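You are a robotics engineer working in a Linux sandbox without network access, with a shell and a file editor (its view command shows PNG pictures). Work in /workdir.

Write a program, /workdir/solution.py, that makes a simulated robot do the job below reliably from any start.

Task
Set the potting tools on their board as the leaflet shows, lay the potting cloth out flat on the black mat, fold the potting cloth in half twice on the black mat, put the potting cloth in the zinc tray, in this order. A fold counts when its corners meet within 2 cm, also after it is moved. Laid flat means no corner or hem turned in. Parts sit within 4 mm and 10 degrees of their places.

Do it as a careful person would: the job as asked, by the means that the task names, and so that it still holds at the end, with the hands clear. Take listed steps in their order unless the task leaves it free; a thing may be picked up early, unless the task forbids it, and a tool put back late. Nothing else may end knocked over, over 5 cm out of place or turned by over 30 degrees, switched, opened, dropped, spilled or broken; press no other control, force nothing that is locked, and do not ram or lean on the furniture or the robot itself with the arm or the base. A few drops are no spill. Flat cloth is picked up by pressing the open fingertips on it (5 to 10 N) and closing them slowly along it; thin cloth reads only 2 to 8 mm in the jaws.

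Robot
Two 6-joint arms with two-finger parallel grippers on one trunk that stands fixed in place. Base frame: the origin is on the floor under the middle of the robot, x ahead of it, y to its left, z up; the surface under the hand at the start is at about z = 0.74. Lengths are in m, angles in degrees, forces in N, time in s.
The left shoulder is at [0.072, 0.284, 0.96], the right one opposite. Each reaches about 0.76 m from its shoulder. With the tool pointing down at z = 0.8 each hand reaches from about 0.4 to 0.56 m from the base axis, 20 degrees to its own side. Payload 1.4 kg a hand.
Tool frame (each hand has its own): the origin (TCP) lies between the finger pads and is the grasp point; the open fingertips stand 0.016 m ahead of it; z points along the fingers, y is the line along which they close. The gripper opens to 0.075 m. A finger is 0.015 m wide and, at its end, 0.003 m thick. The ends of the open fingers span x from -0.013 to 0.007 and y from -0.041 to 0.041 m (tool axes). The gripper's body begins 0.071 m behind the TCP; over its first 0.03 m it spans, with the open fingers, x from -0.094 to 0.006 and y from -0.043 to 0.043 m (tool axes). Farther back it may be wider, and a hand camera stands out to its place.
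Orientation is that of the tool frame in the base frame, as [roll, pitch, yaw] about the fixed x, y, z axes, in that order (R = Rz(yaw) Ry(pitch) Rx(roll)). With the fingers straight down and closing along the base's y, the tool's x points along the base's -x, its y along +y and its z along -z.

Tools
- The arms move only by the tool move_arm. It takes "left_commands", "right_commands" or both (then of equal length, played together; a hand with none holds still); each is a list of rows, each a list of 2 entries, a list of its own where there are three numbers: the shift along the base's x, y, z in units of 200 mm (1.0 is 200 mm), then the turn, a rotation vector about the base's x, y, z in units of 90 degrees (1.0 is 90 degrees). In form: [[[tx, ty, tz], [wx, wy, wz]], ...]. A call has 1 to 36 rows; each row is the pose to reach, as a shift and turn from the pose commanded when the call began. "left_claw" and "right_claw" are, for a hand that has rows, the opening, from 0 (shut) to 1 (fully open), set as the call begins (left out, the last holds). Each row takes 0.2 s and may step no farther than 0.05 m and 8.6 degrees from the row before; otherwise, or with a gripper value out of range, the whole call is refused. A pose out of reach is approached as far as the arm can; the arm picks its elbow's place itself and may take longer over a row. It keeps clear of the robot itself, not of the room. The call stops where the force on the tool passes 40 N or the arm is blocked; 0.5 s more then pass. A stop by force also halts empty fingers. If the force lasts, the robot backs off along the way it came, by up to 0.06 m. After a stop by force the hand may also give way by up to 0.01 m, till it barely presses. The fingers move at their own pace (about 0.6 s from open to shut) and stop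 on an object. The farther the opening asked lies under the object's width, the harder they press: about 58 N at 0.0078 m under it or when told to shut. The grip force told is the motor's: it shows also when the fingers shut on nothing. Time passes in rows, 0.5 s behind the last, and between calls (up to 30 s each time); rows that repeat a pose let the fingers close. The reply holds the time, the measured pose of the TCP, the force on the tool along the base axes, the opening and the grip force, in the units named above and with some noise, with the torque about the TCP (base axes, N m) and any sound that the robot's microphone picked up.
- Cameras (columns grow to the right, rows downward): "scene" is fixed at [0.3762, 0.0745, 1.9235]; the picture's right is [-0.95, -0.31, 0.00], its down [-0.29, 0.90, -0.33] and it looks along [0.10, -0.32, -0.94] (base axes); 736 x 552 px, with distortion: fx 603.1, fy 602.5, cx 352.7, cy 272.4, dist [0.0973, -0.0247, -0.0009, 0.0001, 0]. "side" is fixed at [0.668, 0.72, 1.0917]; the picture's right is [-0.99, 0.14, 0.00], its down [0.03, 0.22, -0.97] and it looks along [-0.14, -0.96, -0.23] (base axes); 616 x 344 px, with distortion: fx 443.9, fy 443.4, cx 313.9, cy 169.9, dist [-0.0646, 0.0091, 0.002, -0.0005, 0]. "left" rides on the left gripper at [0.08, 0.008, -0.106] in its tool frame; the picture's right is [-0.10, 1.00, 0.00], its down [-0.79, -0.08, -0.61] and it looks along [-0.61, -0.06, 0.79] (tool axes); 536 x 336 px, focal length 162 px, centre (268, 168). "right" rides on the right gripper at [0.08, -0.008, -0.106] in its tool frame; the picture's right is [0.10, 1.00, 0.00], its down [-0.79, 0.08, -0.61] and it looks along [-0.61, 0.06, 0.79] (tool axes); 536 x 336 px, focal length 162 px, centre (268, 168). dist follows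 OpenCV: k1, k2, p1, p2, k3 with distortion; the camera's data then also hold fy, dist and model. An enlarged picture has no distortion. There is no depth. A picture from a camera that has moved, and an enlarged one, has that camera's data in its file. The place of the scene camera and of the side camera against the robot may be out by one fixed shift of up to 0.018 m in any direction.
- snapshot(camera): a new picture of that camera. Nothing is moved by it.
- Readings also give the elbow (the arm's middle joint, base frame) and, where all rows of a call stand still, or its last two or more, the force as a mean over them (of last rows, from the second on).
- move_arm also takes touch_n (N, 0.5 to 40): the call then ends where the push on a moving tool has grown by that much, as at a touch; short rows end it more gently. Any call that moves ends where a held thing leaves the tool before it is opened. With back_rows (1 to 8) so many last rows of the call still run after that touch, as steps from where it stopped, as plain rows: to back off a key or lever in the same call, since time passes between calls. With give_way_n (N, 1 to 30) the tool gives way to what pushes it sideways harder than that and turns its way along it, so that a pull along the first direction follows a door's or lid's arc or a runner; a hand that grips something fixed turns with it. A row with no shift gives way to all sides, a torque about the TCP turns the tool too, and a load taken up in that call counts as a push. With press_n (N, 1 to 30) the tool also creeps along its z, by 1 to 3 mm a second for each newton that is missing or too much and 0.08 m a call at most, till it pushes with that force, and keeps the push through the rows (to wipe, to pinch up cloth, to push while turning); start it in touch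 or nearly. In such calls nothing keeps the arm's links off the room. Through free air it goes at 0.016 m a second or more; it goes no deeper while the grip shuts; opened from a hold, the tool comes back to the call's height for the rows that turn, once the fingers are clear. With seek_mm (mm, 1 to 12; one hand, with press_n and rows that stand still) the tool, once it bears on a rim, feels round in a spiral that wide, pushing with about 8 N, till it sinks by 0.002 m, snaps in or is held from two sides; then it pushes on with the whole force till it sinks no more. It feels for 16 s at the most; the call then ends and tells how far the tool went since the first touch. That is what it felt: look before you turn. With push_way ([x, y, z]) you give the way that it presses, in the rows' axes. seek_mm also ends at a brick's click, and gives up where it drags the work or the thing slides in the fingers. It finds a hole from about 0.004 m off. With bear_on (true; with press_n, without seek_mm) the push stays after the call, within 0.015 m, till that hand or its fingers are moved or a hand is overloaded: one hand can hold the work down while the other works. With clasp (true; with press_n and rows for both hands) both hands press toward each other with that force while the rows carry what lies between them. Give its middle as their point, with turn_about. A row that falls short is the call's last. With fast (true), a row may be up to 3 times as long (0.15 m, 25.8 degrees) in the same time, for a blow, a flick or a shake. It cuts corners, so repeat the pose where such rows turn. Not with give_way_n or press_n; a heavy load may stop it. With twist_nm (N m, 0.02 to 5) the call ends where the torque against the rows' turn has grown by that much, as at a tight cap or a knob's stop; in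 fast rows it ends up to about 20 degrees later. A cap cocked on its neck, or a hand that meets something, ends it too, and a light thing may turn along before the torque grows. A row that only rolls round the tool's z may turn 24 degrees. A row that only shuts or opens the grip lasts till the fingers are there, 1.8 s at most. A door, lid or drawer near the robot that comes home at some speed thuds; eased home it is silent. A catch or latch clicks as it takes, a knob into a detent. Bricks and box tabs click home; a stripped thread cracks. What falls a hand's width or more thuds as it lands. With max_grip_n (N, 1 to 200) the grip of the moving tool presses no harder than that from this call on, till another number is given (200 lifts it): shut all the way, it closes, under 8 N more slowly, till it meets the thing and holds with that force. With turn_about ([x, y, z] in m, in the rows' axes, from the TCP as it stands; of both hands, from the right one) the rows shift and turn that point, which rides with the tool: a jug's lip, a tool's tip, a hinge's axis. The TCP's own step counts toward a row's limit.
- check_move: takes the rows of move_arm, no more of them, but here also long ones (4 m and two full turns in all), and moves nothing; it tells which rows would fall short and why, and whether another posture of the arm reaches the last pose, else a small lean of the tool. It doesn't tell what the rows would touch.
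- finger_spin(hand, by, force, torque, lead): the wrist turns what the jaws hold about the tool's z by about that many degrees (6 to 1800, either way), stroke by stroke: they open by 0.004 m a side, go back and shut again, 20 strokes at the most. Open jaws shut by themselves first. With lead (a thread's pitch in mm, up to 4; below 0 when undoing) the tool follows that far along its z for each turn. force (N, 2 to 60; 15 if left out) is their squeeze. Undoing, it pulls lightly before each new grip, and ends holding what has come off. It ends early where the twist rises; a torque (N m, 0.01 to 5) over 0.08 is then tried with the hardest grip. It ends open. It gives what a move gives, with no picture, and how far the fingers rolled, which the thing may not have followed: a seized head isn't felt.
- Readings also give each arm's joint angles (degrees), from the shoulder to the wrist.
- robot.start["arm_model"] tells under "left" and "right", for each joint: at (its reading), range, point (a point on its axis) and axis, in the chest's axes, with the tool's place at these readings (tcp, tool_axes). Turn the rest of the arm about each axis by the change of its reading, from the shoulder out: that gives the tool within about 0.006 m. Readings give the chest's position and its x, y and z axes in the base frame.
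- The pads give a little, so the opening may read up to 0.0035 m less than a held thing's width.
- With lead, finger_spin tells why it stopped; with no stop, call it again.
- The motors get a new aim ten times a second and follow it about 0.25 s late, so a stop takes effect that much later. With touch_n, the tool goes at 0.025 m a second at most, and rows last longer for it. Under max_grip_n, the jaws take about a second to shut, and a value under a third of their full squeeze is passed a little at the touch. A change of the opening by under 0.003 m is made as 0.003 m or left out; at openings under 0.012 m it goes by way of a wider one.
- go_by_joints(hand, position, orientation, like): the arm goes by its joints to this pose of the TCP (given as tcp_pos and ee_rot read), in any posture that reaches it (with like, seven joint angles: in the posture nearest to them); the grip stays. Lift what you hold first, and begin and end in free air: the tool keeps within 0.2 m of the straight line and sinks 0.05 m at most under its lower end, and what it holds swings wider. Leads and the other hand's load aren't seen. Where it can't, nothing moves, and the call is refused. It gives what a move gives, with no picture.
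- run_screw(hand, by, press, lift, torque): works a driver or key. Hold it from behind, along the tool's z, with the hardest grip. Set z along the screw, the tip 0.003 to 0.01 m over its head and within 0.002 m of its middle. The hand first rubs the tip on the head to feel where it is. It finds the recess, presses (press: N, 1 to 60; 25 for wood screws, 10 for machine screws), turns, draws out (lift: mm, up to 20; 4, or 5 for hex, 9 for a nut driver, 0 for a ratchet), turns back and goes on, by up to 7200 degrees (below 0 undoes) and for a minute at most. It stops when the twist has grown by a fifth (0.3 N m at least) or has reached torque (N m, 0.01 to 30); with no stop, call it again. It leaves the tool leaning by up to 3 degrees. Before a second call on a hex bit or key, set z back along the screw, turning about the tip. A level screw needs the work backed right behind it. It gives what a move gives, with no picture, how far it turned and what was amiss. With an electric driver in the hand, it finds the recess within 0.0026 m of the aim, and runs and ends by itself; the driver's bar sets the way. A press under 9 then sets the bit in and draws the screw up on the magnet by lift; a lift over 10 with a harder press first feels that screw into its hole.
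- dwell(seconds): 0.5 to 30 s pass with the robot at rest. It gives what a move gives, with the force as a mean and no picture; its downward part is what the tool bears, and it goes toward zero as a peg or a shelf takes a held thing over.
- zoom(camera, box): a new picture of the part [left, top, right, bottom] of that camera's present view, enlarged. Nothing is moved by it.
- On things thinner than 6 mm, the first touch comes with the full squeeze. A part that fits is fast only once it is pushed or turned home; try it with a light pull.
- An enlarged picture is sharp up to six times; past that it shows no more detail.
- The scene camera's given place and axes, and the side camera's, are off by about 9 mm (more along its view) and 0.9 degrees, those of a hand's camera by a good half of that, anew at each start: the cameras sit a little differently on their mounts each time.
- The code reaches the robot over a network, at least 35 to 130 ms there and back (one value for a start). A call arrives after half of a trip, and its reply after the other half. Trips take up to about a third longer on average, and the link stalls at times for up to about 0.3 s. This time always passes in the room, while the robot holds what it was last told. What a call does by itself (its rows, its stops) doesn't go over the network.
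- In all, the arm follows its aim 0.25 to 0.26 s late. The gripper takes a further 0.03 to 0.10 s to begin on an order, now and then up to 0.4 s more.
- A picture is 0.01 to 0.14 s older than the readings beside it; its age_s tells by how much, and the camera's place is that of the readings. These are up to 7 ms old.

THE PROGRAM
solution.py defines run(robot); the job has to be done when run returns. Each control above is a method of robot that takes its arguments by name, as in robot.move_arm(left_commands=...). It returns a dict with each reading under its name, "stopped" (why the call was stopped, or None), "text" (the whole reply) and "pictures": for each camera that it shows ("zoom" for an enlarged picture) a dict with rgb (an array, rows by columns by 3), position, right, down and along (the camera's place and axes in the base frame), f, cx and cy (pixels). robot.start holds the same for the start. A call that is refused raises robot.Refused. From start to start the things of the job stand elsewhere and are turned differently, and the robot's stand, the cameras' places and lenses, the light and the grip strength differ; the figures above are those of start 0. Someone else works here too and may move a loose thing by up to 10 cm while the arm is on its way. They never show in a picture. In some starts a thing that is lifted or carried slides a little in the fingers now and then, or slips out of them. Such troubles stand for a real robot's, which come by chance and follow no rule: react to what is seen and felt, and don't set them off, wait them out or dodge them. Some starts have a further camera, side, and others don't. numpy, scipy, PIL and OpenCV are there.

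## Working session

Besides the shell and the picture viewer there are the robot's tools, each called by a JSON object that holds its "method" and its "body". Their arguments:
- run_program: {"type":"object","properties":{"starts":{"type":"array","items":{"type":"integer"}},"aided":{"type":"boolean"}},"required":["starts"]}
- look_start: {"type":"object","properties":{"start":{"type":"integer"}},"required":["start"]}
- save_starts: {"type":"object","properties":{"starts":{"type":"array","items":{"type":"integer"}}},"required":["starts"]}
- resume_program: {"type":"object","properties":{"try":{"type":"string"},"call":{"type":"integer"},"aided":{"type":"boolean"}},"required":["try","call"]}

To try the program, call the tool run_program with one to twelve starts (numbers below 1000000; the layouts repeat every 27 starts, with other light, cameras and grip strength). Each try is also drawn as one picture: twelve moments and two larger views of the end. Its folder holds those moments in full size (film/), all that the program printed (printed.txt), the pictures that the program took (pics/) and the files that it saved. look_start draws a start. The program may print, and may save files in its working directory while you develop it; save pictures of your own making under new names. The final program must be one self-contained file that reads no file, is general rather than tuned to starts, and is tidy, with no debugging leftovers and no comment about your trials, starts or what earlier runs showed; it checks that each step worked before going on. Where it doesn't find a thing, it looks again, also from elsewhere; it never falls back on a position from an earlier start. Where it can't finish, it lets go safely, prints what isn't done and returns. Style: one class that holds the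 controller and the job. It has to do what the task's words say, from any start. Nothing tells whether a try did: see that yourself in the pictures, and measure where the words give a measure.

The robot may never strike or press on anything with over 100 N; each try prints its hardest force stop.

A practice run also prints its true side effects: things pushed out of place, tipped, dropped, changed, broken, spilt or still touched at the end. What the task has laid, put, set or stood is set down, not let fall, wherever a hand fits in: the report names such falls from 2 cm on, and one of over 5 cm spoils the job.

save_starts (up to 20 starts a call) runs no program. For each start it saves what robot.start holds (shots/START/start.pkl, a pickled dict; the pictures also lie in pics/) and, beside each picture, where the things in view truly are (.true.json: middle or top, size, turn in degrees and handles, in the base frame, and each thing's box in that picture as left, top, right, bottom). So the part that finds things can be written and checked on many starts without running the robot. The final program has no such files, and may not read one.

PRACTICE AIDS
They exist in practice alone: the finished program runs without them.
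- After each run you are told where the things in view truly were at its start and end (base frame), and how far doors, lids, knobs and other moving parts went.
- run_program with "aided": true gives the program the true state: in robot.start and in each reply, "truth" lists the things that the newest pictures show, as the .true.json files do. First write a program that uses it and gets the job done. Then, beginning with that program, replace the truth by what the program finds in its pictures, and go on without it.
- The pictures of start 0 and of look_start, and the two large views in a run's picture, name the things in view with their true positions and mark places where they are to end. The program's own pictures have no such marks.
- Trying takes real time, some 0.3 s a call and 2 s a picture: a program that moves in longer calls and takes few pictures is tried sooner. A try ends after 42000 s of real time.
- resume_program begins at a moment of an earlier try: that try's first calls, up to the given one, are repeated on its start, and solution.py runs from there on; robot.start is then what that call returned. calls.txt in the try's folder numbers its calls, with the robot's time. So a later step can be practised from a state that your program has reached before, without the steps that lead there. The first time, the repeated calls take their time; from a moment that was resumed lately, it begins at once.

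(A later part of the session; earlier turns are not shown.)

```bash
cd /workdir && sed -n 1,290p src/p_cloth.py
```

```text
    # ------------------------------------------------------------ handling the cloth

    def look_at_cloth(self, name="scene", near=None, half=0.36):
        """The cloth as a camera shows it round the mat or round a place, or None."""
        grid = lift_to(plan_points(self.mat[:2, 3] if near is None else near, half), MAT_Z + 0.002)
        cam = self.zoom_on(name, grid[::len(grid) - 1, ::len(grid) - 1].reshape(-1, 3))
        hidden = cam.covered.astype(np.uint8)
        paint_hull(hidden, cam, apply(self.board, box_corners([0, 0, -0.01], [*BOARD_HALF + 0.003, 0.011])))
        for part in [s for parts in self.item_solids().values() for s in parts]:
            paint_hull(hidden, cam, apply(part.T, box_corners([0, 0, 0], part.half + part.radius * np.array([1, 1, 0]))))
        pixels = project(cam, grid)
        tones, unknown = sample(cam.tones, pixels), (sample(hidden, pixels) > 0) | ~in_view(cam, pixels)
        unknown[[0, -1]] = unknown[:, [0, -1]] = True
        x, y, _ = np.moveaxis(apply(inverse(self.table_frame()), grid), 2, 0)
        unknown |= (x < -MAT_HALF[0] - 0.012) | (np.abs(y) > TABLE_END) | ((x > LEAFLET_FOOT[0]) & (y > LEAFLET_FOOT[1]))
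        on_mat = (np.abs(apply(inverse(self.mat), grid)[..., :2]) < MAT_HALF).all(2)
        bare = on_mat & ~unknown & (tones[..., 0] - tones[..., 1] < 0.13)
        if bare.sum() > 2000:
            tones[..., :2] -= np.median(tones[bare], 0)[:2] - 0.02
        view = cloth_view(grid[0, 0, :2], tones, unknown, near)
        if view: view.rgb = sample(cam.rgb, pixels); view.tones = tones; view.unk = unknown  # DEV
        return view

    def pinch_options(self, hand, point, along, gap, play=0.2, moves=(), height=MAT_Z, tilt=(0, 0, 0)):
        """Tool poses that set both fingertips on the mat, closing about along a heading, and can go on by these moves; and their costs."""
        options = [(off, hand_axes(along + off + side, lean)) for off in np.unique([-play, 0, play])
                   for side in (-math.pi / 2, math.pi / 2) for lean in np.radians(np.arange(-28, 41, 4))]
        T = tip_poses(turn(tilt) @ np.array([R for _, R in options]), lift_to(point, height))
        slack, room = self.pose_quality(hand, T, gap, skip=("table", OTHER[hand]))
        for move in [pose(p=0.05 * UP), *moves]:
            slack = np.minimum(slack, self.angles_for(hand, move @ T)[1])
        return T, (3 * np.abs([off for off, _ in options]) + 4 * (1 + T[:, 2, 2]) + 4 * np.maximum(0.25 - slack, 0)
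                   + 60 * np.maximum(0.025 - room, 0) + 50 * ((slack < 0.03) | (room < 0.006)))

    def pinch_pair(self, points, along, gap, play=0.0):
        """Poses for both hands to pinch at their points side by side, and their cost."""
        (A, a), (B, b) = (self.pinch_options(h, points[h], along[h], gap, play) for h in HANDS)
        i, k = np.unravel_index(np.argsort(a[:, None] + b, axis=None)[:1300], (len(a), len(b)))
        cost = a[i] + b[k]
        if cost[0] < 50:
            cost += 2 * crowding(self.arms_apart({"left": A[i], "right": B[k]}, gap))
        return {"left": A[i[cost.argmin()]], "right": B[k[cost.argmin()]]}, float(cost.min())

    def work_jaws(self, hands, gap, rows=1, **options):
        """Sets the opening while the arms keep their aim."""
        call = {}
        for h in hands:
            call[h + "_commands"], call[h + "_claw"] = [[[0, 0, 0], [0, 0, 0]]] * rows, min(1.0, gap / FULL_GAP)
        self.reading = self.robot.move_arm(**call, **options)
        for h in hands:
            self.aim_lost[h] = bool(self.aim_lost[h] or self.reading["stopped"] or "press_n" in options)

    def push(self, hands, force):
        """Options of a move that keep the fingertips pressed straight down."""
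        return {"press_n": force, "push_way": unit(sum(unit(give(h, self.motor_angles(h))[1]) for h in hands)).tolist()}

    def touch_down(self, poses, gap, force, within=0.01):
        """Sets the open fingertips on the cloth, this near their places along the closing line, and presses; tells whether they got there."""
        aims = dict(poses)
        for _ in range(3):
            if self.follow({h: [shifted(T, z * UP) for z in (0.027, 0.02, 0.014)] for h, T in aims.items()}, 0.025):
                return False
            if max(self.settle(h, shifted(T, 0.014 * UP), 0.0015, 2) for h, T in aims.items()) > 0.015:
                return False
            self.follow({h: [shifted(T, 0.001 * UP)] for h, T in aims.items()}, 0.006, free=False, still=1)
            misses = {h: (self.tip(h) - apply(poses[h], FINGERTIP)) * [1, 1, 0] for h in aims}
            aims = {h: shifted(T, -0.7 * misses[h]) for h, T in aims.items() if abs(misses[h] @ T[:3, 1]) > within}
            if not aims:
                break
            log('   again', {h: np.round(misses[h] * 1e3, 1) for h in aims})  # DEV
        self.press(poses, gap, force)
        return True

    def press(self, poses, gap, force):
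        """Presses down the fingertips that stand at these poses."""
        self.trail = [{h: self.tip(h) for h in poses}]  # DEV
        angles = {h: self.angles_for(h, shifted(self.where(h), np.clip(T[2, 3] - 0.001 - self.where(h)[2, 3], -0.004, 0) * UP))[0] for h, T in poses.items()}
        self.play({h: [q + force * give(h, q)[0]] for h, q in angles.items()})
        self.work_jaws(poses, gap, 2, **self.push(poses, force))
        self.trail.append({h: self.tip(h) for h in poses})  # DEV

    def gather(self, hands):
        """Shuts the pressing fingers slowly along the cloth."""
        for grip in (6, 25):
            self.work_jaws(hands, 0, max_grip_n=grip, **self.push(hands, PINCH_FORCE))

    def pinch(self, poses, gap, lift=0.025, within=0.01):
        """Pinches the cloth up with one or both hands; tells whether they hold it."""
        if not self.touch_down(poses, gap, PINCH_FORCE, within):
            return False
        self.gather(poses)
        self.trail.append({h: self.tip(h) for h in poses})  # DEV
        if lift:
            self.follow({h: [shifted(self.where(h), lift * UP)] for h in poses}, 0.015)
        for h, T in poses.items(): log('   pinch', h, 'lean', round(np.degrees(np.arccos(-T[2, 2]))), self.gap(h), np.round((np.array([t[h] for t in self.trail]) - apply(T, FINGERTIP)) * 1e3).astype(int).tolist())  # DEV
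        return all(map(self.holds_cloth, poses))

    def stroke(self, hand, T, by, gap, swing=0.0):
        """Presses the fingertips on the cloth and draws it along the mat, turning it as well; they go on by what they still lack."""
        if self.travel(hand, shifted(T, 0.05 * UP), gap, still=0) or not self.touch_down({hand: T}, gap, 3):
            return
        axes, start, by = self.where(hand)[:3, :3], self.tip(hand), lift_to(by, 0.0)
        self.aim[hand], done, wanted = self.motor_angles(hand), np.zeros(4), np.r_[by - min(0.006, norm(by)) * unit(by), swing]
        for _ in range(3):
            count = math.ceil(max(norm((wanted - done)[:3]) / 0.01 + 0.4, abs(wanted[3] - done[3]) / 0.07))
            steps = np.linspace(done, wanted, count + 1)[1:]
            path = tip_poses(np.array([turn(angle * UP) @ axes for angle in steps[:, 3]]), start + steps[:, :3])
            stopped, rest = self.play({hand: list(self.angles_for(hand, path)[0])}, **self.push([hand], 3)), start + by - self.tip(hand)
            self.trail.append({hand: self.tip(hand)})  # DEV
            if stopped or rest @ unit(by) < 0.007:
                break
            done, wanted = wanted, wanted + np.r_[0.9 * rest[:2], 0, 0]
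        self.follow({hand: [shifted(self.where(hand), 0.05 * UP)]}, 0.02, still=0)
        log('   stroke', hand, np.round(by * 1e3), round(np.degrees(swing)), np.round((np.array([t[hand] for t in self.trail[1:]]) - apply(T, FINGERTIP)) * 1e3).astype(int).tolist())  # DEV

    def holds_cloth(self, hand):
        return ONE_LAYER < self.gap(hand) < 0.03

    def cloth_shift(self, hand, view, point):
        """How far the cloth round a point lies from where a view showed it, as a hand's camera sees it; None if it is not that cloth."""
        near = self.look_at_cloth(hand, point, 0.06)
        if near is None:
            return None
        known = (near.unknown == 0).astype(np.float32)
        wider = plan_sample(view, view.red, plan_points(point, 0.082))
        scores = np.nan_to_num(cv2.matchTemplate(wider, near.red, cv2.TM_CCOEFF_NORMED, mask=known), posinf=0, neginf=0)
        scores = cv2.resize(scores, None, fx=4, fy=4, interpolation=cv2.INTER_CUBIC)
        shift = 0.022 - ((np.array(cv2.minMaxLoc(scores)[3]) + 0.5) / 4 - 0.5) * PLAN_STEP
        log('   shift', hand, np.round(shift * 1e3, 1), '%.2f' % scores.max(), 'known %.2f' % known.mean()); dev_near(self, near, view, point)  # DEV
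        return shift if scores.max() > 0.6 and np.abs(shift).max() < 0.021 else None

    def let_go(self, hands, gap=0.04):
        self.work_jaws(hands, gap)
        self.follow({h: [shifted(self.where(h), 0.07 * UP)] for h in hands}, 0.025, still=0)

    def stretch(self, longest):
        """Draws the hands apart until the cloth between them is taut; gives the length that it has between them."""
        poses = {h: self.where(h) for h in HANDS}
        span = self.tip("left") - self.tip("right")
        wanted = reached = norm(span)
        while wanted < longest and wanted - reached < 0.02 and all(map(self.holds_cloth, HANDS)):
            wanted += 0.03
            self.follow({h: [shifted(poses[h], SIDE[h] * unit(span) * (wanted - norm(span)) / 2)] for h in HANDS}, 0.02, free=False)
            reached = norm(self.tip("left") - self.tip("right"))
        log('   stretch %.3f -> %.3f %.3f' % (norm(span), wanted, reached), self.gap('left'), self.gap('right'))  # DEV
        return reached - 0.6 * (wanted - reached)

    # ------------------------------------------------------------ laying the cloth down

    def ground_costs(self):
        """Maps of the places round the mat: how unfit each is for the cloth, and the room that a hand and a hem have there."""
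        grid = box_grid(self.mat[:2, 3], (0.6, 0.6), 0.01, MAT_Z + 0.008)
        parts = self.furniture()
        tall = [s for group in self.item_solids().values() for s in group if s.half[2] > 0.015]

        def away(solids, z=0.0):
            return np.min([distance_to(s, grid + z * UP) for s in solids] + [np.ones(len(grid))], 0)

        def within(distance, margin):
            return np.clip(1 - distance / margin, 0, 1)

        off_mat, tray = distance_to(solid(self.mat, (*MAT_HALF, 0.1)), grid), [solid(self.tray, (*TRAY_HALF, TRAY_RIM))]
        platform = away([solid(pose(p=PLATFORM[0]), PLATFORM[1] + [0, 0, 0.1])])
        front = apply(inverse(self.table_frame()), grid)[:, 0] + MAT_HALF[0] + 0.012
        cost = (np.clip(off_mat / 0.015 + 0.5, 0, 1) + 8 * np.maximum(off_mat, 0) + 6 * within(away(tray), 0.015)
                + 15 * within(away(parts["board"]), 0.02) + 15 * within(away(tall), 0.06) + 6 * within(platform, 0.02)
                + 6 * within(away(parts["leaflet"], 0.03), 0.02) + 4 * within(front, 0.01))
        room = np.min([away(tray + parts["board"]), away(tall) - 0.03, platform - 0.02, front + 0.01], 0)
        free = np.min([away(tray + parts["board"]), away(tall) - 0.03, away(parts["leaflet"], 0.03), front + 0.045], 0)
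        return NS(origin=grid[0, :2], cost=cost.reshape(121, 121), room=room.reshape(121, 121), free=free.reshape(121, 121))

    def lay_options(self, hands, span, outline, drag, central=False):
        """Places to lay the cloth, best first. The hands end a span apart; outline(s) is the cloth's half width s behind them."""
        ground, (behind, widths) = self.ground_costs(), np.array(outline).T
        s = np.linspace(behind[0], behind[-1], 13)
        shape = np.array([(-b, w * k) for b, w in zip(s, np.interp(s, behind, widths)) for k in np.linspace(-1, 1, 13)])
        trail = shape[-13:] - [drag, 0]
        middles = box_grid(self.mat[:2, 3], (0.15, 0.15), 0.01)[:, :2]
        options = []
        for way in heading(self.mat[:, 0]) + np.radians(np.arange(0, 360, 10)):
            m = direction(way)
            axes, fronts = np.array([m, across(m)]), middles + m * behind[-1] / 2
            aim = self.mat[:2, 3] + 0.015 * m if central else [self.mat[0, 3] - 0.02, 0.0]
            common = (map_value(ground, ground.cost, fronts[:, None] + shape @ axes).mean(1)
                      + 0.04 * map_value(ground, ground.cost, fronts[:, None] + trail @ axes).mean(1)
                      + 0.3 * np.abs(middles - aim).sum(1))
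            for side in (1, -1) if len(hands) == 2 else (0,):
                if side * m[0] < -0.2:
                    continue
                cost, ends = common + abs(side) * (1 - side * m[0]) * (0.5 - 0.4 * side * m[0]), {}
                for h in hands:
                    ends[h] = fronts + side * SIDE[h] * across(m) * span / 2
                    last, first = (np.linalg.norm(p - SHOULDER[h][:2], axis=1) for p in (ends[h], ends[h] - m * behind[-1]))
                    cost = cost + (4 * np.maximum(last - 0.63, 0) + 20 * np.maximum(last - 0.68, 0) + 6 * np.maximum(0.2 - last, 0)
                                   + 3 * np.maximum(first - 0.63, 0) + 20 * np.maximum(first - 0.72, 0) + 6 * np.maximum(0.19 - first, 0)
                                   + 12 * np.maximum(0.03 - map_value(ground, ground.room, ends[h]), 0))
                k = cost.argmin()
                options.append(NS(cost=float(cost[k]), way=m, side=side, ends={h: ends[h][k] for h in hands}))
        return sorted(options, key=lambda o: o.cost)

    def lay_down(self, options, length, grips):
        """Trails the hanging cloth of this length onto the mat at the first place that the arms can serve; gives that place."""
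        starts, platform = {h: self.where(h) for h in grips}, solid(pose(p=PLATFORM[0]), PLATFORM[1] + [0, 0, 1])
        for option, drag in [(o, d) for o in options[:4] for d in (0.07, 0.035, 0.0)] + [(o, 0.0) for o in options[4:12]]:
            steps = [(-length - drag - 0.015, length + 0.035, 0, 0), (-length - drag + 0.125, length - 0.04, 0, 0), *LANDING]
            routes, axes, aside = {}, {}, across(option.way)
            for h, grip in grips.items():
                upright = turn(UP * (heading(-option.way) - grip.inward)) @ grip.pose[:3, :3]
                routes[h] = [lift_to(option.ends[h] + s * option.way + pull * option.side * SIDE[h] * aside, MAT_Z + z) for s, z, pull, _ in steps]
                axes[h] = [turn(-tilt * lift_to(aside, 0.0)) @ upright for *_, tilt in steps]
            if any(distance_to(platform, route[0]) < 0.025 for route in routes.values()):
                continue
            plans, cost = self.plan_routes(starts, routes, axes)
            if cost < 50 and self.passable(plans):
                log('   lay', 'way %.0f' % np.degrees(heading(option.way)), 'cost %.2f %.1f' % (option.cost, cost), 'drag', drag, 'len %.2f' % length, list(option.ends.values()))  # DEV
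                self.follow(plans, 0.03, free=False)
                return option
            if cost < 50: log('   impassable')  # DEV
        return None

    # ------------------------------------------------------------ spreading the cloth

    def reach_for(self, hand, spots, fetching):
        """How hard it is for a hand to pinch each spot, and where: one that is too far off has to be stroked nearer first, at that cost."""
        count, ground = len(spots.hem), self.ground_costs()
        efforts = [self.pinch_options(hand, spots.points[k], heading(spots.along[k]), PINCH_GAP)[1].min() for k in np.arange(1, count + 1, 3) % count]
        efforts, handy = np.repeat(efforts, 3)[:count], ground.origin + 0.01 * np.argwhere((ground.room > 0.05) & (ground.cost < 2))
        handy = np.vstack([handy[np.linalg.norm(handy - SHOULDER[hand][:2], axis=1) < EASY_REACH], SHOULDER[hand][:2]])
        excess, nearest = cKDTree(handy).query(spots.points)
        away = np.min([np.linalg.norm(spots.points - SHOULDER[h][:2], axis=1) for h in HANDS], 0)
        fetched = (efforts >= 50) & (excess > 0.01) & (excess < 0.16) & (away < 0.67)
        return np.where(fetched, fetching + 40 * excess, efforts), np.where(fetched[:, None], handy[nearest], spots.points)

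    def choose_grips(self, view, trailing, rng, noise, fetching, both):
        """The two spots of the outline that are most worth holding, by their hands in the order to take them; or else one spot."""
        def grip(hand, k, T):
            return NS(spot=spots.points[k], point=places[hand][k], along=spots.along[k], hem=spots.hem[k], pose=T)

        spots, worth, places = edge_spots(view), {}, {}
        liking = ndimage.gaussian_filter1d(rng.normal(0, 5 * noise, len(spots.hem)), 7, mode="wrap")
        liking += np.clip(3 * (spots.points - view.middle) @ trailing, -0.25, 0.1)
        for hand in HANDS:
            efforts, places[hand] = self.reach_for(hand, spots, fetching)
            worth[hand] = spots.worth + liking - 0.15 * efforts
        span = places["left"][:, None] - places["right"]
        score = (worth["left"][:, None] + worth["right"] + hold_worth(spots)
                 + np.interp(span[..., 1] / (np.linalg.norm(span, axis=2) + 1e-9), [-0.5, -0.3, 1.0], [-50, -0.6, 0]))
        best, near = NS(score=-1.5, grips=None), np.linalg.norm(spots.points[:, None] - spots.points, axis=2) < 0.025
        for _ in range(25 * both):
            i, k = np.unravel_index(score.argmax(), score.shape)
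            if score[i, k] < best.score:
                break
            pair = {"left": i, "right": k}
            poses, cost = self.pinch_pair({h: places[h][pair[h]] for h in HANDS}, {h: heading(spots.along[pair[h]]) for h in HANDS}, PINCH_GAP, 0.2)
            approaches = {h: np.array([shifted(poses[h], max(SIDE[h] * z, 0) * UP) for z in (-0.14, -0.07, 0, 0.07, 0.14)]) for h in HANDS}
            cramped = crowding(self.arms_apart(approaches, PINCH_GAP))
            barred = {"right": cramped[:2].max(), "left": cramped[3:].max()}
            rating = score[i, k] - 0.3 * cramped[2] - 0.02 * min(barred.values()) - 0.005 * max(barred.values())
            if cost < 50 and rating > best.score:
                best = NS(score=rating, grips={h: grip(h, pair[h], poses[h])
                                               for h in sorted(HANDS, key=lambda h: -spots.hem[pair[h]] - 0.1 * barred[h])})
                best.text = 'score %.2f worth %.1f %.1f hold %.1f len %.3f dir %d cost %.1f fetch %s' % (score[i, k], spots.worth[i], spots.worth[k], hold_worth(spots)[i, k], norm(spots.points[i] - spots.points[k]), np.degrees(heading(span[i, k])), cost, [int(1e3 * norm(g.point - g.spot)) for g in best.grips.values()])  # DEV
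            score[np.ix_(near[i], near[k])] = -math.inf
        if best.grips:
            log('   pair', best.text)  # DEV
            return best.grips
        hand = max(HANDS, key=lambda h: worth[h].max())
        k = worth[hand].argmax()
        poses, costs = self.pinch_options(hand, places[hand][k], heading(spots.along[k]), PINCH_GAP)
        return {hand: grip(hand, k, poses[costs.argmin()])} if costs.min() < 50 else None

    def grip_anew(self, hand, grip, camera, berth):
        """The grip at about the same place as a camera shows the cloth now, so much farther from the other arm if it is near; or None."""
        view = self.look_at_cloth(camera, grip.point, 0.13)
        if view is None:
            return None
        spots = edge_spots(view)
        off = np.linalg.norm(spots.points - grip.point, axis=1)
        k = np.argmax(spots.worth - (off / 0.03) ** 2 + spots.along @ grip.along)
        T, cost = self.pinch_options(hand, spots.points[k], heading(spots.along[k]), PINCH_GAP)
        apart = self.arms_apart({hand: T, OTHER[hand]: self.where(OTHER[hand])[None]}, PINCH_GAP)
        cost += 3 * (3 - (T[:, :3, :3] * grip.pose[:3, :3]).sum((1, 2))) + crowding(apart) + np.minimum(crowding(apart - berth), 20)
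        log('   moved', hand, camera, np.round((spots.points[k] - grip.point) * 1e3), 'hem %.1f worth %.1f cost %.1f' % (spots.hem[k], spots.worth[k], cost.min()))  # DEV
        if off[k] > 0.045 or spots.worth[k] < -1.5 or cost.min() >= 50:
            return None
        return NS(spot=grip.spot, point=spots.points[k], along=spots.along[k], hem=spots.hem[k], pose=T[cost.argmin()])

    def take_edge(self, hand, grip):
        """Looks at a spot of the edge once more and pinches it; gives the grip that holds, or None."""
```

```bash
cd /workdir && sed -n 290,533p src/p_cloth.py
```

```text
        """Looks at a spot of the edge once more and pinches it; gives the grip that holds, or None."""
        for attempt in range(3):
            seen = self.grip_anew(hand, grip, "scene", 0.015 * attempt)
            if seen is None and not self.travel(hand, shifted(grip.pose, 0.1 * UP), PINCH_GAP):
                seen = self.grip_anew(hand, grip, hand, 0.015 * attempt)
            if seen is None:
                break
            grip, gap = seen, PINCH_GAP + 0.005 * attempt
            T = shifted(grip.pose, lift_to(0.006 * attempt * across(grip.along), 0.0))
            if self.travel(hand, shifted(T, 0.07 * UP), gap, still=0):
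                break
            dev_pinch(self, hand, T)  # DEV
            if self.pinch({hand: T}, gap) and (self.gap(hand) < WAD or attempt == 2):
                return grip
            self.let_go([hand], PINCH_GAP)
        return None

    def lay_from_one_hand(self, hand, grip):
        """Draws the cloth over the mat with the one hand that holds it."""
        grip.inward = heading(self.mat[:2, 3] - self.tip(hand)[:2])
        self.carry({hand: [np.r_[(self.tip(hand)[:2] + self.mat[:2, 3]) / 2, max(self.tip(hand)[2], MAT_Z + 0.25)]]})
        return self.lay_down(self.lay_options([hand], 0.0, [(0.0, 0.03), (0.34, 0.14)], 0.07), 0.36, {hand: grip})

    def lay_from_both_hands(self, view, held, overturn):
        """Lifts the cloth, draws it taut and lays it down; if it can with the side that lay up still up, or else turned over as asked."""
        span, middle = held["left"].spot - held["right"].spot, (held["left"].spot + held["right"].spot) / 2
        body = (view.middle - middle) @ across(unit(span)) * (-1 if overturn else 1)
        width = norm(self.tip("left") - self.tip("right"))
        first = self.lay_options(HANDS, 0.3, [(-0.045, 0.17), (0.33, HALF_SIDE)], 0.07)[0]
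        line = first.ends["left"] - first.ends["right"]
        over = (first.ends["left"] + first.ends["right"]) / 2 - 0.18 * first.way
        up = {h: np.r_[self.tip(h)[:2] + 0.3 * (view.middle - middle), MAT_Z + 0.16] for h in HANDS}
        high = {h: np.r_[over + SIDE[h] * unit(line) * max(width, min(width + 0.04, 0.2)) / 2, MAT_Z + 0.41] for h in HANDS}
        swing = turn([0, 0, wrap(heading(line) - heading(span))])
        if not self.carry({h: [up[h], high[h]] for h in HANDS}, {h: [held[h].pose[:3, :3], swing @ held[h].pose[:3, :3]] for h in HANDS}):
            log('   NO LIFT')  # DEV
            return None
        width = self.stretch(0.47)
        if not all(map(self.holds_cloth, HANDS)):
            return None
        dev_hang(self)  # DEV
        length = float(np.interp(width, [0.2, 0.3, 0.37, 0.43], [0.39, 0.33, 0.315, 0.29]))
        outline = [(-0.02, width / 2 + 0.02), (length, min(width / 2 + 0.05, HALF_SIDE))]
        options = sorted(self.lay_options(HANDS, width, outline, 0.07, 0.32 < width < 0.38), key=lambda o: o.cost + 1.0 * (o.side * body < -0.04))
        log('   flip', round(body, 3), options[0].side)  # DEV
        for side in (options[0].side, -options[0].side):
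            for h in HANDS:
                held[h].inward = heading(span) + side * math.pi / 2
            laid = self.lay_down([o for o in options if o.side == side], length, held)
            if laid:
                return laid
        return None

    def put_down(self, gap=0.04):
        """Brings whatever cloth the hands still hold down to the mat, and lets go."""
        hands = [h for h in HANDS if self.gap(h) < 0.03 and not self.parked(h)]
        for _ in range(3):
            high = [h for h in hands if self.holds_cloth(h) and self.tip(h)[2] > MAT_Z + 0.03]
            if high:
                inward = self.mat[:2, 3] - np.mean([self.tip(h)[:2] for h in high], 0)
                log('   put down', high)  # DEV
                any(self.carry({h: [np.r_[self.tip(h)[:2] + s * inward, MAT_Z + 0.015]] for h in high}, free=False) for s in (0.7, 1.0, 0.3, 0.0))
        if hands:
            self.let_go(hands, gap)

    def fetch_edge(self, grips):
        """Strokes a spot that is to be held but lies too far off nearer; tells whether it did."""
        return any(norm(grip.point - grip.spot) > 0 and self.draw_cloth(grip.spot + 0.008 * across(grip.along), grip.point - grip.spot, gap=0.035)
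                   for grip in grips.values())

    def spread_once(self, view, grips, overturn):
        """Takes the cloth by its edge, with both hands or one, and lays it down anew; gives the way that its free side trails."""
        held = {}
        for hand in grips:
            grip = self.take_edge(hand, grips[hand])
            if grip is not None:
                held[hand] = grip
                if len(held) < len(grips):
                    self.carry({hand: [self.tip(hand) + lift_to(0.015 * unit(grips[OTHER[hand]].point - grip.point), 0.0)]}, still=0)
        laid = self.lay_from_both_hands(view, held, overturn) if len(held) == 2 else None
        holding = [h for h in held if self.holds_cloth(h)]
        if len(holding) == 1 and (self.tip(holding[0])[2] > MAT_Z + 0.08 or view.share < 0.5 or len(grips) == 1):
            self.work_jaws([OTHER[holding[0]]], PINCH_GAP)
            self.park([OTHER[holding[0]]])
            laid = self.lay_from_one_hand(holding[0], held[holding[0]])
        self.put_down()
        return -laid.way if laid else np.zeros(2)

    # ------------------------------------------------------------ smoothing the cloth

    def cloth_in_sight(self):
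        """The cloth, wherever it lies on the table, as the scene camera shows it or else a hand's; or None."""
        self.park()
        self.track_furniture(self.picture("scene"))
        looks = [("scene", middle) for middle in (None, *apply(self.table_frame(), [[0, 0.4, 0], [0, -0.4, 0]])[:, :2])]
        for camera, middle in itertools.chain(looks, ((hand, None) for hand in self.lookouts())):
            view = self.look_at_cloth(camera, middle)
            if view is not None and view.share > 0.08:
                cut_off = view.mask[[3, -4]].any() or view.mask[:, [3, -4]].any()
                return cut_off and self.look_at_cloth(camera, view.middle) or view
        return None

    def crease_trouble(self):
        """For shifts and turns of the outspread cloth from the mat's pose: how hard it is for both hands to pinch a crease there or close by."""
        ticks, costs = (np.linspace(-0.06, 0.06, 7),) * 2 + (np.linspace(-0.2, 0.2, 5),), []
        for *by, swing in itertools.product(*ticks):
            ways = [u for u in map(direction, heading(self.mat[:, 0]) + swing + np.arange(4) * math.pi / 2) if u[1] > 0.3]
            costs.append(min(self.pinch_pair({h: self.mat[:2, 3] + by + SIDE[h] * (HALF_SIDE - HEM_INSET) * u for h in HANDS},
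                                             dict.fromkeys(HANDS, heading(across(u))), FOLD_GAP)[1] for u in ways))
        trouble = ndimage.uniform_filter(np.clip(np.reshape(costs, (7, 7, 5)) - 1.2, 0, 3), (3, 3, 1), mode="nearest")
        return interpolate.RegularGridInterpolator(ticks, trouble, bounds_error=False, fill_value=3.0)

    def best_square(self, corners):
        """The corners of the nearest good place on the mat for the outspread cloth."""
        ground, middle = self.ground_costs(), corners.mean(0)
        yaw = heading(sum(direction(heading(c - middle) - k * math.pi / 2) for k, c in enumerate(corners)))
        middles, options = box_grid(self.mat[:2, 3], (0.08, 0.08), 0.008)[:, :2], []
        for swing in np.radians(np.arange(-44, 45, 4)):
            askew = (yaw + swing - heading(self.mat[:, 0])) % (math.pi / 2) - math.pi / 4
            overhang = np.abs((middles - self.mat[:2, 3]) @ self.mat[:2, :2]).max(1) + HALF_SIDE * (1 + abs(askew)) - MAT_HALF[0]
            cost = (8 * self.footprint_costs(ground, middles, direction(yaw + swing + math.pi / 4), (HALF_SIDE + 0.01,) * 2)
                    + 3 * self.crease_trouble(lift_to(middles - self.mat[:2, 3], askew)) + 50 * np.maximum(overhang, 0)
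                    + np.linalg.norm(middles - middle, axis=1) + 0.2 * abs(swing) + 4 * np.maximum(middles[:, 0] - 0.5, 0))
            options.append((cost.min(), middles[cost.argmin()], yaw + swing))
        _, middle, yaw = min(options, key=lambda o: o[0])
        return np.array([middle + CLOTH_SIDE / math.sqrt(2) * direction(yaw + k * math.pi / 2) for k in range(4)])

    def draw_cloth(self, point, by, swing=0.0, gap=STROKE_GAP, height=MAT_Z):
        """Strokes the cloth from a point by a shift and a turn, with the hand that is best for it; tells whether one could."""
        options, moves = [], [flat_pose(*point + s * by, 0.0, s * swing) @ pose(p=-lift_to(point, 0.0)) for s in (0.5, 1.0)]
        for hand, off in itertools.product(HANDS, (0.0, 0.4, -0.4, 0.8, -0.8, 1.2, -1.2)):
            T, cost = self.pinch_options(hand, point, heading(point - SHOULDER[hand][:2]) + math.pi / 2 + off, gap, 0.0, moves, height)
            _, room = self.pose_quality(hand, np.array(moves) @ T[cost.argmin()], gap, ("table", OTHER[hand]))
            options.append((cost.min() + 0.1 * abs(off) + norm(point - SHOULDER[hand][:2]) + 50 * (room.min() < 0.006), hand, T[cost.argmin()]))
        cost, hand, T = min(options, key=lambda o: o[0])
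        if cost < 50:
            self.stroke(hand, T, by, gap, swing)
        return cost < 50

    def unroll(self, state, side, hemmed):
        """Draws the cloth away from a side that is pleated, or rolled under if its hem does not show; tells whether a hand could."""
        a, b, shorts = state.corners[side - 2], state.corners[side - 1], np.maximum(state.short[[side - 3, side - 1]], 0.006)
        ground, out, run = self.ground_costs(), across(unit(a - b)), min((0.015 if hemmed else 0.045) + 1.1 * shorts.max(), 0.135)
        edge, hem = a + (b - a) * (0.2 + 0.6 * shorts[1] / shorts.sum()), np.linspace(a, b, 20)
        ways = sorted((direction(heading(out) + off) for off in (0.0, 0.25, -0.25)),
                      key=lambda way: self.footprint_costs(ground, (a + b) / 2 - HALF_SIDE * out + run * way, out, (HALF_SIDE,) * 2) - 3 * way @ out)
        strokes = [(edge - inset * out, part * run * way) for part in (1.0, 0.75) for inset in (0.035, 0.06, 0.09, 0.12) for way in ways
                   if map_value(ground, ground.free, hem + (part * run - 0.01) * way).min() > 0]
        return any(map_value(ground, ground.room, point + by) > 0.035 and self.draw_cloth(point, by, gap=WIDE_GAP) for point, by in strokes)

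    def draw_corner(self, state, goal, worn):
        """Strokes the corner outward that most needs it, and has been least worn by strokes; gives the wear after that."""
        out = np.array([unit(c - goal.mean(0)) for c in goal])
        hidden = np.maximum(state.missing, np.maximum(state.notches, np.roll(state.notches, 1)))
        short = np.maximum(state.short, 0)
        need = (np.roll(hidden, 2) + 0.5 * hidden + 0.4 * np.maximum(state.slack, 0) + 0.3 * (short + np.roll(short, 1))
                + 0.5 * ((goal - state.corners) * out).sum(1))
        for k in np.argsort(-(need + 0.01) * 0.45 ** worn[state.ranks]):
            by = goal[k] - state.corners[k] + out[k] * min(0.008 + 1.5 * hidden[k - 2], 0.05)
            outward = float(np.clip(by @ out[k], 0.016, 0.08))
            by = outward * out[k] + np.clip(by @ across(out[k]), -outward, outward) * across(out[k])
            point = state.corners[k] - out[k] * (0.036 + state.missing[k])
            if (state.missing[k] < 0.008 or k == state.missing.argmin()) and self.draw_cloth(point, by):
                return 0.7 * worn + (np.arange(4) == state.ranks[k])
        return worn

    def iron_corner(self, state, k):
        """Sweeps a fingertip outward under a corner that is turned in on top, and presses that flat; tells whether a hand could."""
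        out = unit(state.corners[k] - state.middle)
        point, back = state.corners[k] - out * (0.007 + WIDE_GAP / 2), pose(p=lift_to(-out * max(0.065, 2 * state.missing[k] + 0.005), 0.0))
        options = {h: self.pinch_options(h, point, heading(out), WIDE_GAP, 0.5, [back]) for h in HANDS}
        hand = min(HANDS, key=lambda h: options[h][1].min())
        T = options[hand][0][options[hand][1].argmin()]
        T = shifted(T, (lift_to(out, 0.0) - T[:3, 1] * np.sign(T[:2, 1] @ out)) * WIDE_GAP / 2)
        log('   iron', hand, k, '%.1f' % options[hand][1].min())  # DEV
        if options[hand][1].min() >= 50 or self.travel(hand, shifted(back @ T, 0.05 * UP), WIDE_GAP):
            return False
        for goal, step in ((shifted(back @ T, 0.006 * UP), 0.02), (shifted(T, 0.005 * UP), 0.012)):
            self.follow({hand: [shifted(goal, 0.0015 * UP)]}, step)
            self.settle(hand, goal, 0.002, 2)
        self.follow({hand: [shifted(T, 0.001 * UP)]}, 0.006, free=False)
        self.press({hand: T}, WIDE_GAP, PINCH_FORCE)
        self.let_go([hand], WIDE_GAP)
        return True

    def smooth(self, trailing, strokes):
        """Strokes the cloth outward until it lies square on the mat, or gets no better.

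        Gives the last view of it, its state, and whether a side had to be unrolled."""
        worn, ironed, unironed, whole, least, pulls = np.zeros(4), np.zeros(4), np.zeros(4), np.zeros(4, bool), [], 0
        for count in range(strokes + 1):
            view = self.cloth_in_sight()
            state = view and squareness(view, heading(self.mat[:, 0]), whole, unironed)
            if not state or not state.outspread or count == strokes:
                break
            whole[state.ranks] = state.missing < FLAT_FLAW
            goal, rolled = self.best_square(state.corners), rolled_side(view, state, trailing)
            astray = np.linalg.norm(goal - state.corners, axis=1).max()
            dev_smooth(self, view, state, astray)  # DEV
            least.append(min(least[-1:] + [max(state.flaw, 0.3 * astray)]))
            if state.flaw < FLAT_FLAW + 0.0002 * count and astray < 0.018 + 0.003 * count and self.first_grips(view):
                break
            if rolled and pulls < 4 and self.unroll(state, *rolled):
                pulls, trailing = pulls + 1, unit(state.corners[rolled[0]] - state.corners[rolled[0] - 1])
            elif state.short.max() > 0.05 or (count > 4 and least[-1] > 0.85 * least[-6] and state.flaw > 1.4 * FLAT_FLAW):
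                break
            else:
                turned_in = state.missing * (np.roll(worn[state.ranks], 2) + ironed[state.ranks] + (count > 5) > 0.4) * (state.short.max() < 0.025)
                k = turned_in.argmax()
                if turned_in[k] > 2 * FLAT_FLAW and ironed[state.ranks[k]] > 1:
                    break
                if turned_in[k] > FLAT_FLAW and ironed[state.ranks[k]] < 2 and self.iron_corner(state, k):
                    ironed[state.ranks[k]] += 1
                    unironed[state.ranks[k]] = max(unironed[state.ranks[k]], turned_in[k])
                else:
                    worn = self.draw_corner(state, goal, worn)
        return view, state, pulls > 0

    def lay_flat(self):
        """Lays the cloth out until it lies flat on the mat; gives the view of it, or None.

        A corner or hem that stays turned under can only be ironed out from above, so the cloth is then turned over."""
        rng, trailing, self.heap = np.random.default_rng(int(self.reading["clock"])), np.zeros(2), []
        stalled, widest, turns, tucked, overturn = 0, 0.0, 0, 0, False
        for _ in self.spreads:
            view, state, pulled = self.smooth(trailing, 0 if overturn else 20)
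            if view is None:
                continue
            overhang = distance_to(solid(self.mat, (*MAT_HALF, 0.1)), lift_to(state.corners, MAT_Z)).max()
            if state.outspread and state.flaw < FLAT_FLAW * min(1.4 + 0.3 * turns, 2.3) and overhang < 0.04 and self.first_grips(view):
                return view
            tucked = 0 if overturn else tucked + (pulled and view.share > 0.6)
            overturn = tucked > 1 or (not overturn and view.share > 0.93 and state.missing.max() > max(1.4 * FLAT_FLAW, state.short.max()))
            changed = stalled == 5 or not widest - 0.25 < view.share < min(widest + 0.04, 0.9)
            stalled, widest = (0, view.share) if changed else (stalled + 1, widest)
            for fetching in (3, 8, 50):
                grips = self.choose_grips(view, trailing, rng, 0.03 + 0.07 * stalled, fetching, stalled < 5 or view.share > 0.68)
                dev_round(self, view, grips); overturn and log('   OVERTURN')  # DEV
                if grips and not self.fetch_edge(grips):
                    trailing, turns = self.spread_once(view, grips, overturn), turns + overturn
                    break
                view = self.cloth_in_sight() or view
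        return None
```

```bash
cd /workdir && cat src/g_arms.py
```

```text
class PottingJob:
    """Drives the two arms through the whole job."""

    def __init__(self, robot):
        self.robot = robot
        self.reading = robot.start
        self.errors = {h: np.zeros(len(ERROR_SPREAD)) for h in HANDS}
        self.band = {h: np.tile(FRICTION_BAND, (2, 1)) for h in HANDS}
        self.aim = {h: self.motor_angles(h) for h in HANDS}
        self.sense = {h: np.zeros(6) for h in HANDS}
        self.aim_lost, self.parking = dict.fromkeys(HANDS, True), dict.fromkeys(HANDS, PARKED)
        self.gains = {name: colour_gain(p["rgb"]) for name, p in robot.start["pictures"].items()}
        self.scene, self.scene_pose = camera_of(robot.start["pictures"]["scene"]), None
        self.mat = self.board = self.tray = None
        self.poses, self.first_seen, self.rolls, self.decoys = {}, {}, {}, []
        self.handled, self.delivered, self.seated, self.inspected = set(), set(), set(), set()
        self.ground, self.heap, self.homes, self.spreads = None, [], {}, iter(range(45))

    # ------------------------------------------------------------ moving

    def motor_angles(self, hand):
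        return solve_arm(hand, read_pose(self.reading, hand))[0]

    def where(self, hand):
        return true_pose(hand, self.errors[hand], self.motor_angles(hand), self.sense[hand])

    def gap(self, hand):
        return self.reading[hand + "_finger_gap"]

    def angles_for(self, hand, T):
        """Motor angles that put the tool at these true poses, backlash aside, and their slack."""
        q, slack = solve_arm(hand, pose(p=-self.errors[hand][16:19]) @ T)
        q = q - joint_errors(self.errors[hand], q, 0.0)
        return q, np.minimum(slack + 0.07 * (slack > 0), np.minimum(q - JOINT_LOW, JOINT_HIGH - q).min(-1))

    def aims_along(self, hand, path):
        """Motor aims that lead each joint along a path through its friction band and backlash."""
        anchor, sense = self.motor_angles(hand), self.sense[hand].copy()
        play = self.errors[hand][6:12]
        lag = self.aim[hand] - anchor
        anchor = anchor + play * sense
        aims, senses = [], []
        for q in path:
            moving = np.abs(q - anchor) > 0.0015
            way = np.sign(q - anchor)
            band = np.where(way > 0, *self.band[hand]) * friction_load(q)
            stuck = np.clip(lag * way, band, 1.6 * band) if len(path) == 1 else band
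            lag, sense, anchor = np.where(moving, way * stuck, lag), np.where(moving, way, sense), np.where(moving, q, anchor)
            aims.append(np.clip(anchor - play * sense + lag, JOINT_LOW, JOINT_HIGH))
            senses.append(sense)
        return aims, senses

    def regain_aim(self, hand):
        """Aims the motors where they stand: a stop or a pressing move leaves their aim unknown."""
        self.aim[hand], self.aim_lost[hand] = self.motor_angles(hand), False
        try:
            self.reading = self.robot.go_by_joints(hand=hand, position=self.reading[hand + "_tcp_pos"], like=self.reading[hand + "_joint angles"],
                                                   orientation=self.reading[hand + "_ee_rot"])
        except self.robot.Refused:
            self.aim_lost[hand] = True

    def next_rows(self, goals, stretch):
        """Takes as many motor aims off the list as make one call; gives the rows and the last aims."""
        last = {h: self.aim[h] for h in goals[0]}
        origins = {h: tool_pose(h, q) for h, q in last.items()}
        rows, before = {h: [] for h in last}, {h: np.zeros((2, 3)) for h in last}
        for _ in range(36):
            for parts in itertools.count(1):
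                aims = {h: q + (goals[0][h] - q) / parts for h, q in last.items()}
                row = {h: pose_change(origins[h], tool_pose(h, q)) for h, q in aims.items()}
                if all((np.linalg.norm(row[h] - before[h], axis=1) <= stretch * ROW_LIMITS).all() for h in last):
                    break
            last, before = aims, row
            for h in last:
                rows[h].append((row[h] / ROW_UNITS[:, None]).tolist())
            if parts == 1:
                goals.pop(0)
            if not goals or max(norm(r[1]) for r in row.values()) > 2.4:
                break
        return rows, last

    def play(self, paths, claws=None, still=1, free=False, **options):
        """Runs joint paths of one or both hands together; returns why it was stopped, or None."""
        for h in paths:
            if self.aim_lost[h] and "press_n" not in options:
                self.regain_aim(h)
        plans = {h: self.aims_along(h, p) for h, p in paths.items()}
        goals = [{h: plans[h][0][min(i, len(p) - 1)] for h, p in paths.items()} for i in range(max(map(len, paths.values())) + still)]
        start, stopped, short = {h: self.motor_angles(h) for h in paths}, None, False
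        while goals and not stopped:
            rows, aims = self.next_rows(goals, 3 if options.get("fast") else 1)
            call = {h + "_commands": r for h, r in rows.items()}
            call.update({h + "_claw": float(np.clip(gap / FULL_GAP, 0, 1)) for h, gap in (claws or {}).items()})
            self.reading, claws = self.robot.move_arm(**call, **options), None
            self.aim.update(aims)
            short = short or "short by" in self.reading["text"]
            behind = max(np.abs(self.motor_angles(h) - aims[h]).max() for h in paths) > 0.09 or shortfall(self.reading) > 0.03
            stopped = self.reading["stopped"] or ("blocked" if short and behind else None)
        for h in paths:
            q, sense = self.motor_angles(h), plans[h][1][-1]
            self.aim_lost[h] = bool(stopped or short or "press_n" in options or self.aim_lost[h])
            moved = np.abs(q - start[h]) > 0.003
            self.sense[h] = np.where(moved, np.sign(q - start[h]) if stopped else sense, self.sense[h])
            if free and still and not self.aim_lost[h]:
                self.learn_friction(h, [start[h], *paths[h]], sense)
        return stopped

    def learn_friction(self, hand, path, sense):
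        """Follows how far each joint trails its aim, up and down, after it has moved slowly through free air."""
        q = self.motor_angles(hand)
        slow = ((q - path[0]) * sense > 0.006) & (np.abs(path[-1] - path[-2]) < 0.06)
        seen = np.clip((self.aim[hand] - q) * sense / friction_load(q), 0.2 * FRICTION_BAND, 2.2 * FRICTION_BAND)
        self.band[hand] += 0.25 * np.array([slow & (sense > 0), slow & (sense < 0)]) * (seen - self.band[hand])

    def line(self, hand, goal, step=0.04, start=None):
        """Joint path of a straight move, one entry for each 0.2 s."""
        start = self.where(hand) if start is None else start
        count = math.ceil(max(norm(goal[:3, 3] - start[:3, 3]) / step, norm(turn_of(inverse(start) @ goal)) / 0.13, 1e-9))
        return list(self.angles_for(hand, np.array([blend(start, goal, (i + 1) / count) for i in range(count)]))[0])

    def swing(self, hand, goal, start=None):
        """Joint path with all joints turning evenly to these motor angles."""
        start = self.motor_angles(hand) if start is None else start
        poses = [tool_pose(hand, start + (goal - start) * s) for s in np.linspace(0, 1, 9)]
        steps = [inverse(A) @ B for A, B in zip(poses, poses[1:])]
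        count = math.ceil(8 * max(max(norm(S[:3, 3]) / 0.045, norm(turn_of(S)) / 0.136) for S in steps) + 1e-9)
        return [start + (goal - start) * (i + 1) / count for i in range(count)]

    def settle(self, hand, goal, within=0.0012, tries=4):
        """Nudges the tool until it rests at a pose, its height less strictly; gives how far off it stays."""
        for _ in range(tries):
            shift, twist = pose_change(self.where(hand), goal)
            if (norm(shift * [1, 1, 0.4]) < within and norm(twist) < 0.02) or self.play({hand: [self.angles_for(hand, goal)[0]]}):
                break
        return norm(pose_change(self.where(hand), goal)[0])

    # ------------------------------------------------------------ looking

    def picture(self, name, box=None):
        """A developed picture with the camera at its best known pose and the robot blanked out."""
        if box is None:
            cam = camera_of(self.robot.snapshot(camera=name)["pictures"][name])
            if self.gains.get(name) is None:
                self.gains[name] = colour_gain(cam.rgb)
        else:
            cam = camera_of(self.robot.zoom(camera=name, box=[int(round(b)) for b in box])["pictures"]["zoom"])
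        if name in HANDS:
            cam.angles, cam.sense = solve_arm(name, cam.T @ inverse(MOUNT[name]))[0], self.sense[name].copy()
            cam.T = true_pose(name, self.errors[name], cam.angles, cam.sense) @ true_mount(name, self.errors[name])
        elif self.scene_pose is not None:
            cam.T = self.scene_pose
        gain = self.gains[name]
        return cover(develop(cam, np.ones(3) if gain is None else gain), self.robot_mask(cam, name))

    def pixels_of(self, name, points):
        """Where points would show in a camera's whole picture, and that picture's size."""
        if name in HANDS:
            return project(NS(T=self.where(name) @ true_mount(name, self.errors[name]), **HAND_LENS), points), 2 * HAND_LENS["c"] + 1
        return project(moved_camera(self.scene, self.scene_pose), points), np.array(self.scene.rgb.shape[1::-1])

    def zoom_on(self, name, points):
        """An enlarged picture that holds these points."""
        pixels, size = self.pixels_of(name, np.reshape(points, (-1, 3)))
        return self.picture(name, [*np.clip(pixels.min(0), 0, size - 30), *np.clip(pixels.max(0), 30, size)])

    def lookouts(self):
        """Takes each hand in turn to places high over the table and yields it there, for a look from elsewhere."""
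        for hand in HANDS:
            for q in self.calibration_poses(hand, 3):
                self.play({hand: self.way_to(hand, q)}, still=3, free=True)
                yield hand
            self.park()

    def robot_mask(self, cam, name):
        mask = np.zeros(cam.rgb.shape[:2], np.uint8)
        paint_hull(mask, cam, box_corners(*PLATFORM))
        for hand in HANDS:
            T = cam.T @ inverse(true_mount(hand, self.errors[hand])) if hand == name else self.where(hand)
            for block in hand_blocks(self.gap(hand)):
                paint_hull(mask, cam, apply(T, block))
            if hand != name:
                joints = np.vstack([SHOULDER[hand] - 0.08 * UP, arm_joints(hand, self.motor_angles(hand))])
                for a, b in zip(joints, joints[1:]):
                    paint_hull(mask, cam, np.vstack([box_corners(a, 0.035), box_corners(b, 0.035)]))
        return cv2.dilate(mask, np.ones((5, 5), np.uint8))

    def survey(self, cam, least):
        """Finds mat, board and tray in a scene picture and fits the camera's pose to them; tells whether this share of their edges showed."""
        mat, board, hidden = find_mat(cam)[0], find_board(cam)[0], cam.covered.astype(np.uint8)
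        if board is None:
            return False
        overlaid = hidden.copy()
        for T, half in ((board, BOARD_HALF), (find_tray(cam)[0], TRAY_HALF)):
            paint_hull(overlaid, cam, apply(T, box_corners([0, 0, 0], [*half + 0.005, 0.01])))

        def views(v):
            c, b = moved_camera(cam, nudged(cam.T, v)), slid(board, v[9:])
            return [(c, slid(mat, v[6:9]), MAT_EDGES, overlaid), (c, b, lambda: board_edges(c, b), hidden)]

        fit = fit_outlines(views, [0.015] * 3 + [0.012] * 3 + [0.02, 0.02, 0.05] * 2, (8, 5, 3, 2))
        log('survey %.2f %d' % (fit.share, fit.good))  # DEV
        if fit.share > least:
            self.scene_pose, self.mat, self.board = nudged(cam.T, fit.v), slid(mat, fit.v[6:9]), slid(board, fit.v[9:])
            self.tray = find_tray(moved_camera(cam, self.scene_pose))[0]
        return self.tray is not None

    def sight_landmarks(self, hand, cam, reaches):
        """Fits the pose of a hand's camera to the mat and the board."""
        T = true_pose(hand, self.errors[hand], cam.angles, cam.sense) @ true_mount(hand, self.errors[hand])

        def views(v):
            c = moved_camera(cam, nudged(T, v))
            return [(c, self.mat, MAT_EDGES, None), (c, self.board, lambda: board_edges(c, self.board), None)]

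        fit = fit_outlines(views, np.repeat([0.06, 0.02], 3), reaches)
        return NS(hand=hand, angles=cam.angles, sense=cam.sense, covariance=fit.covariance, from_mat=inverse(self.mat) @ nudged(T, fit.v))

    def calibration_poses(self, hand, count):
        """Well spread postures, high over the table, from which the hand camera sees the mat's edges."""
        rng = np.random.default_rng(0)
        rim = apply(self.mat, MAT_EDGES[0].points[::6])
        options = []
        for _ in range(1500):
            p = np.r_[self.mat[:2, 3] + rng.uniform(-0.42, 0.42, 2), rng.uniform(0.94, 1.02)]
            out = heading(p - SHOULDER[hand])
            T = pose(hand_axes(out + rng.uniform(-1.6, 1.6), rng.uniform(0, 0.7), out + rng.uniform(-1.2, 1.2)), p)
            q, slack = solve_arm(hand, T)
            if slack < 0.1 or p[0] < 0.27 or SIDE[hand] * p[1] < -0.2 or abs(out) > 1.3 or not self.clear_of_leaflet(p, 0.14):
                continue
            v = apply(inverse(T @ MOUNT[hand]), rim)
            n = v[:, :2] / np.maximum(v[:, 2:], 1e-3)
            seen = (np.abs(n[:, 0]) < 1.6) & (np.abs(n[:, 1]) < 1.0) & ((n[:, 1] < -0.1) | (np.abs(n[:, 0]) > 0.8))
            options.append((seen.mean(), q))
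        options = np.array([q for _, q in sorted(options, key=lambda o: -o[0])[:max(3 * count, len(options) // 2)]])
        chosen, scale = [options[0]], np.array([1.5, 1.5, 1.0, 1.0, 1.5, 0.6])
        while len(chosen) < count:
            chosen.append(options[np.min([np.linalg.norm((options - c) * scale, axis=1) for c in chosen], 0).argmax()])
        route = [min(chosen, key=lambda q: q[0])]
        while len(route) < count:
            route.append(min((q for q in chosen if not any(q is r for r in route)), key=lambda q: np.abs(q - route[-1]).max()))
        return route

    def clear_of_leaflet(self, p, margin):
        return True if self.board is None else (apply(inverse(self.table_frame()), p)[0] < 0.27 - margin + 0.05)

    def table_frame(self):
        """The mat's pose turned so that its x points from the robot toward the back of the table."""
        across = unit(self.board[:2, 3] - self.tray[:2, 3])
        yaw = heading(self.mat[:, 0])
        yaw += round(wrap(heading(across) - math.pi / 2 - yaw) / (math.pi / 2)) * math.pi / 2
        return flat_pose(*self.mat[:3, 3], yaw)

    def fit_arms(self, sightings, tips):
        """Fits both arms' errors and the place of the surveyed table to the hand cameras' poses and fingertip pixels."""
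        size = len(ERROR_SPREAD)
        spread = np.r_[ERROR_SPREAD, ERROR_SPREAD, 0.025, 0.025, 0.02]
        noise = np.diag([0.004 ** 2] * 3 + [0.001 ** 2] * 3)
        whiten = [np.linalg.inv(np.linalg.cholesky(s.covariance + noise)) for s in sightings]

        def misses(w):
            errors, mat = dict(zip(HANDS, (w * spread)[:-3].reshape(2, size))), slid(self.mat, (w * spread)[-3:])
            mounts = {h: true_mount(h, errors[h]) for h in HANDS}
            out = [(project(NS(T=mounts[h], **HAND_LENS), TIP_CORNERS) - tips[h]).ravel() / 0.3 for h in HANDS]
            for s, W in zip(sightings, whiten):
                model = true_pose(s.hand, errors[s.hand], s.angles, s.sense) @ mounts[s.hand]
                out.append(W @ pose_change(mat @ s.from_mat, model)[::-1].ravel())
            return np.concatenate([w] + [miss / (1 + miss @ miss / 40) ** 0.35 for miss in out])

        start = np.r_[self.errors["left"], self.errors["right"], 0, 0, 0] / spread
        result = optimize.least_squares(misses, start, method="lm", xtol=1e-4, ftol=1e-4)
        v = result.x * spread
        move = slid(self.mat, v[-3:]) @ inverse(self.mat)
        self.errors = dict(zip(HANDS, v[:-3].reshape(2, size)))
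        self.scene_pose, self.mat, self.board, self.tray = (move @ T for T in (self.scene_pose, self.mat, self.board, self.tray))
        self.tip_miss = result.fun[len(spread):len(spread) + 8] * 0.3  # DEV
        return np.linalg.norm(result.fun[len(spread) + 8:].reshape(-1, 6), axis=1)

    def calibrate(self):
        """Each hand looks at the table from several postures; that gives its arm's errors and the scene camera's."""
        views = {hand: [] for hand in HANDS}
        for hand in HANDS:
            for q in self.calibration_poses(hand, 9):
                self.play({hand: self.swing(hand, q)}, still=4, free=True)
                views[hand].append(self.picture(hand))
            self.park([hand])
            self.gains[hand] = np.median([g for g in (colour_gain(cam.rgb) for cam in views[hand]) if g is not None] or [np.ones(3)], 0)
            for cam in views[hand]:
                cover(develop(cam, self.gains[hand]), cam.covered)
        tips = {hand: fingertip_pixels(hand, views[hand]) for hand in HANDS}
        for reaches in ((30, 20, 12, 7, 4, 2), (8, 4, 2)):
            sightings = [self.sight_landmarks(hand, cam, reaches) for hand in HANDS for cam in views[hand]]
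            misses = self.fit_arms(sightings, tips)
        log('calib %.1f' % misses.max())  # DEV
```

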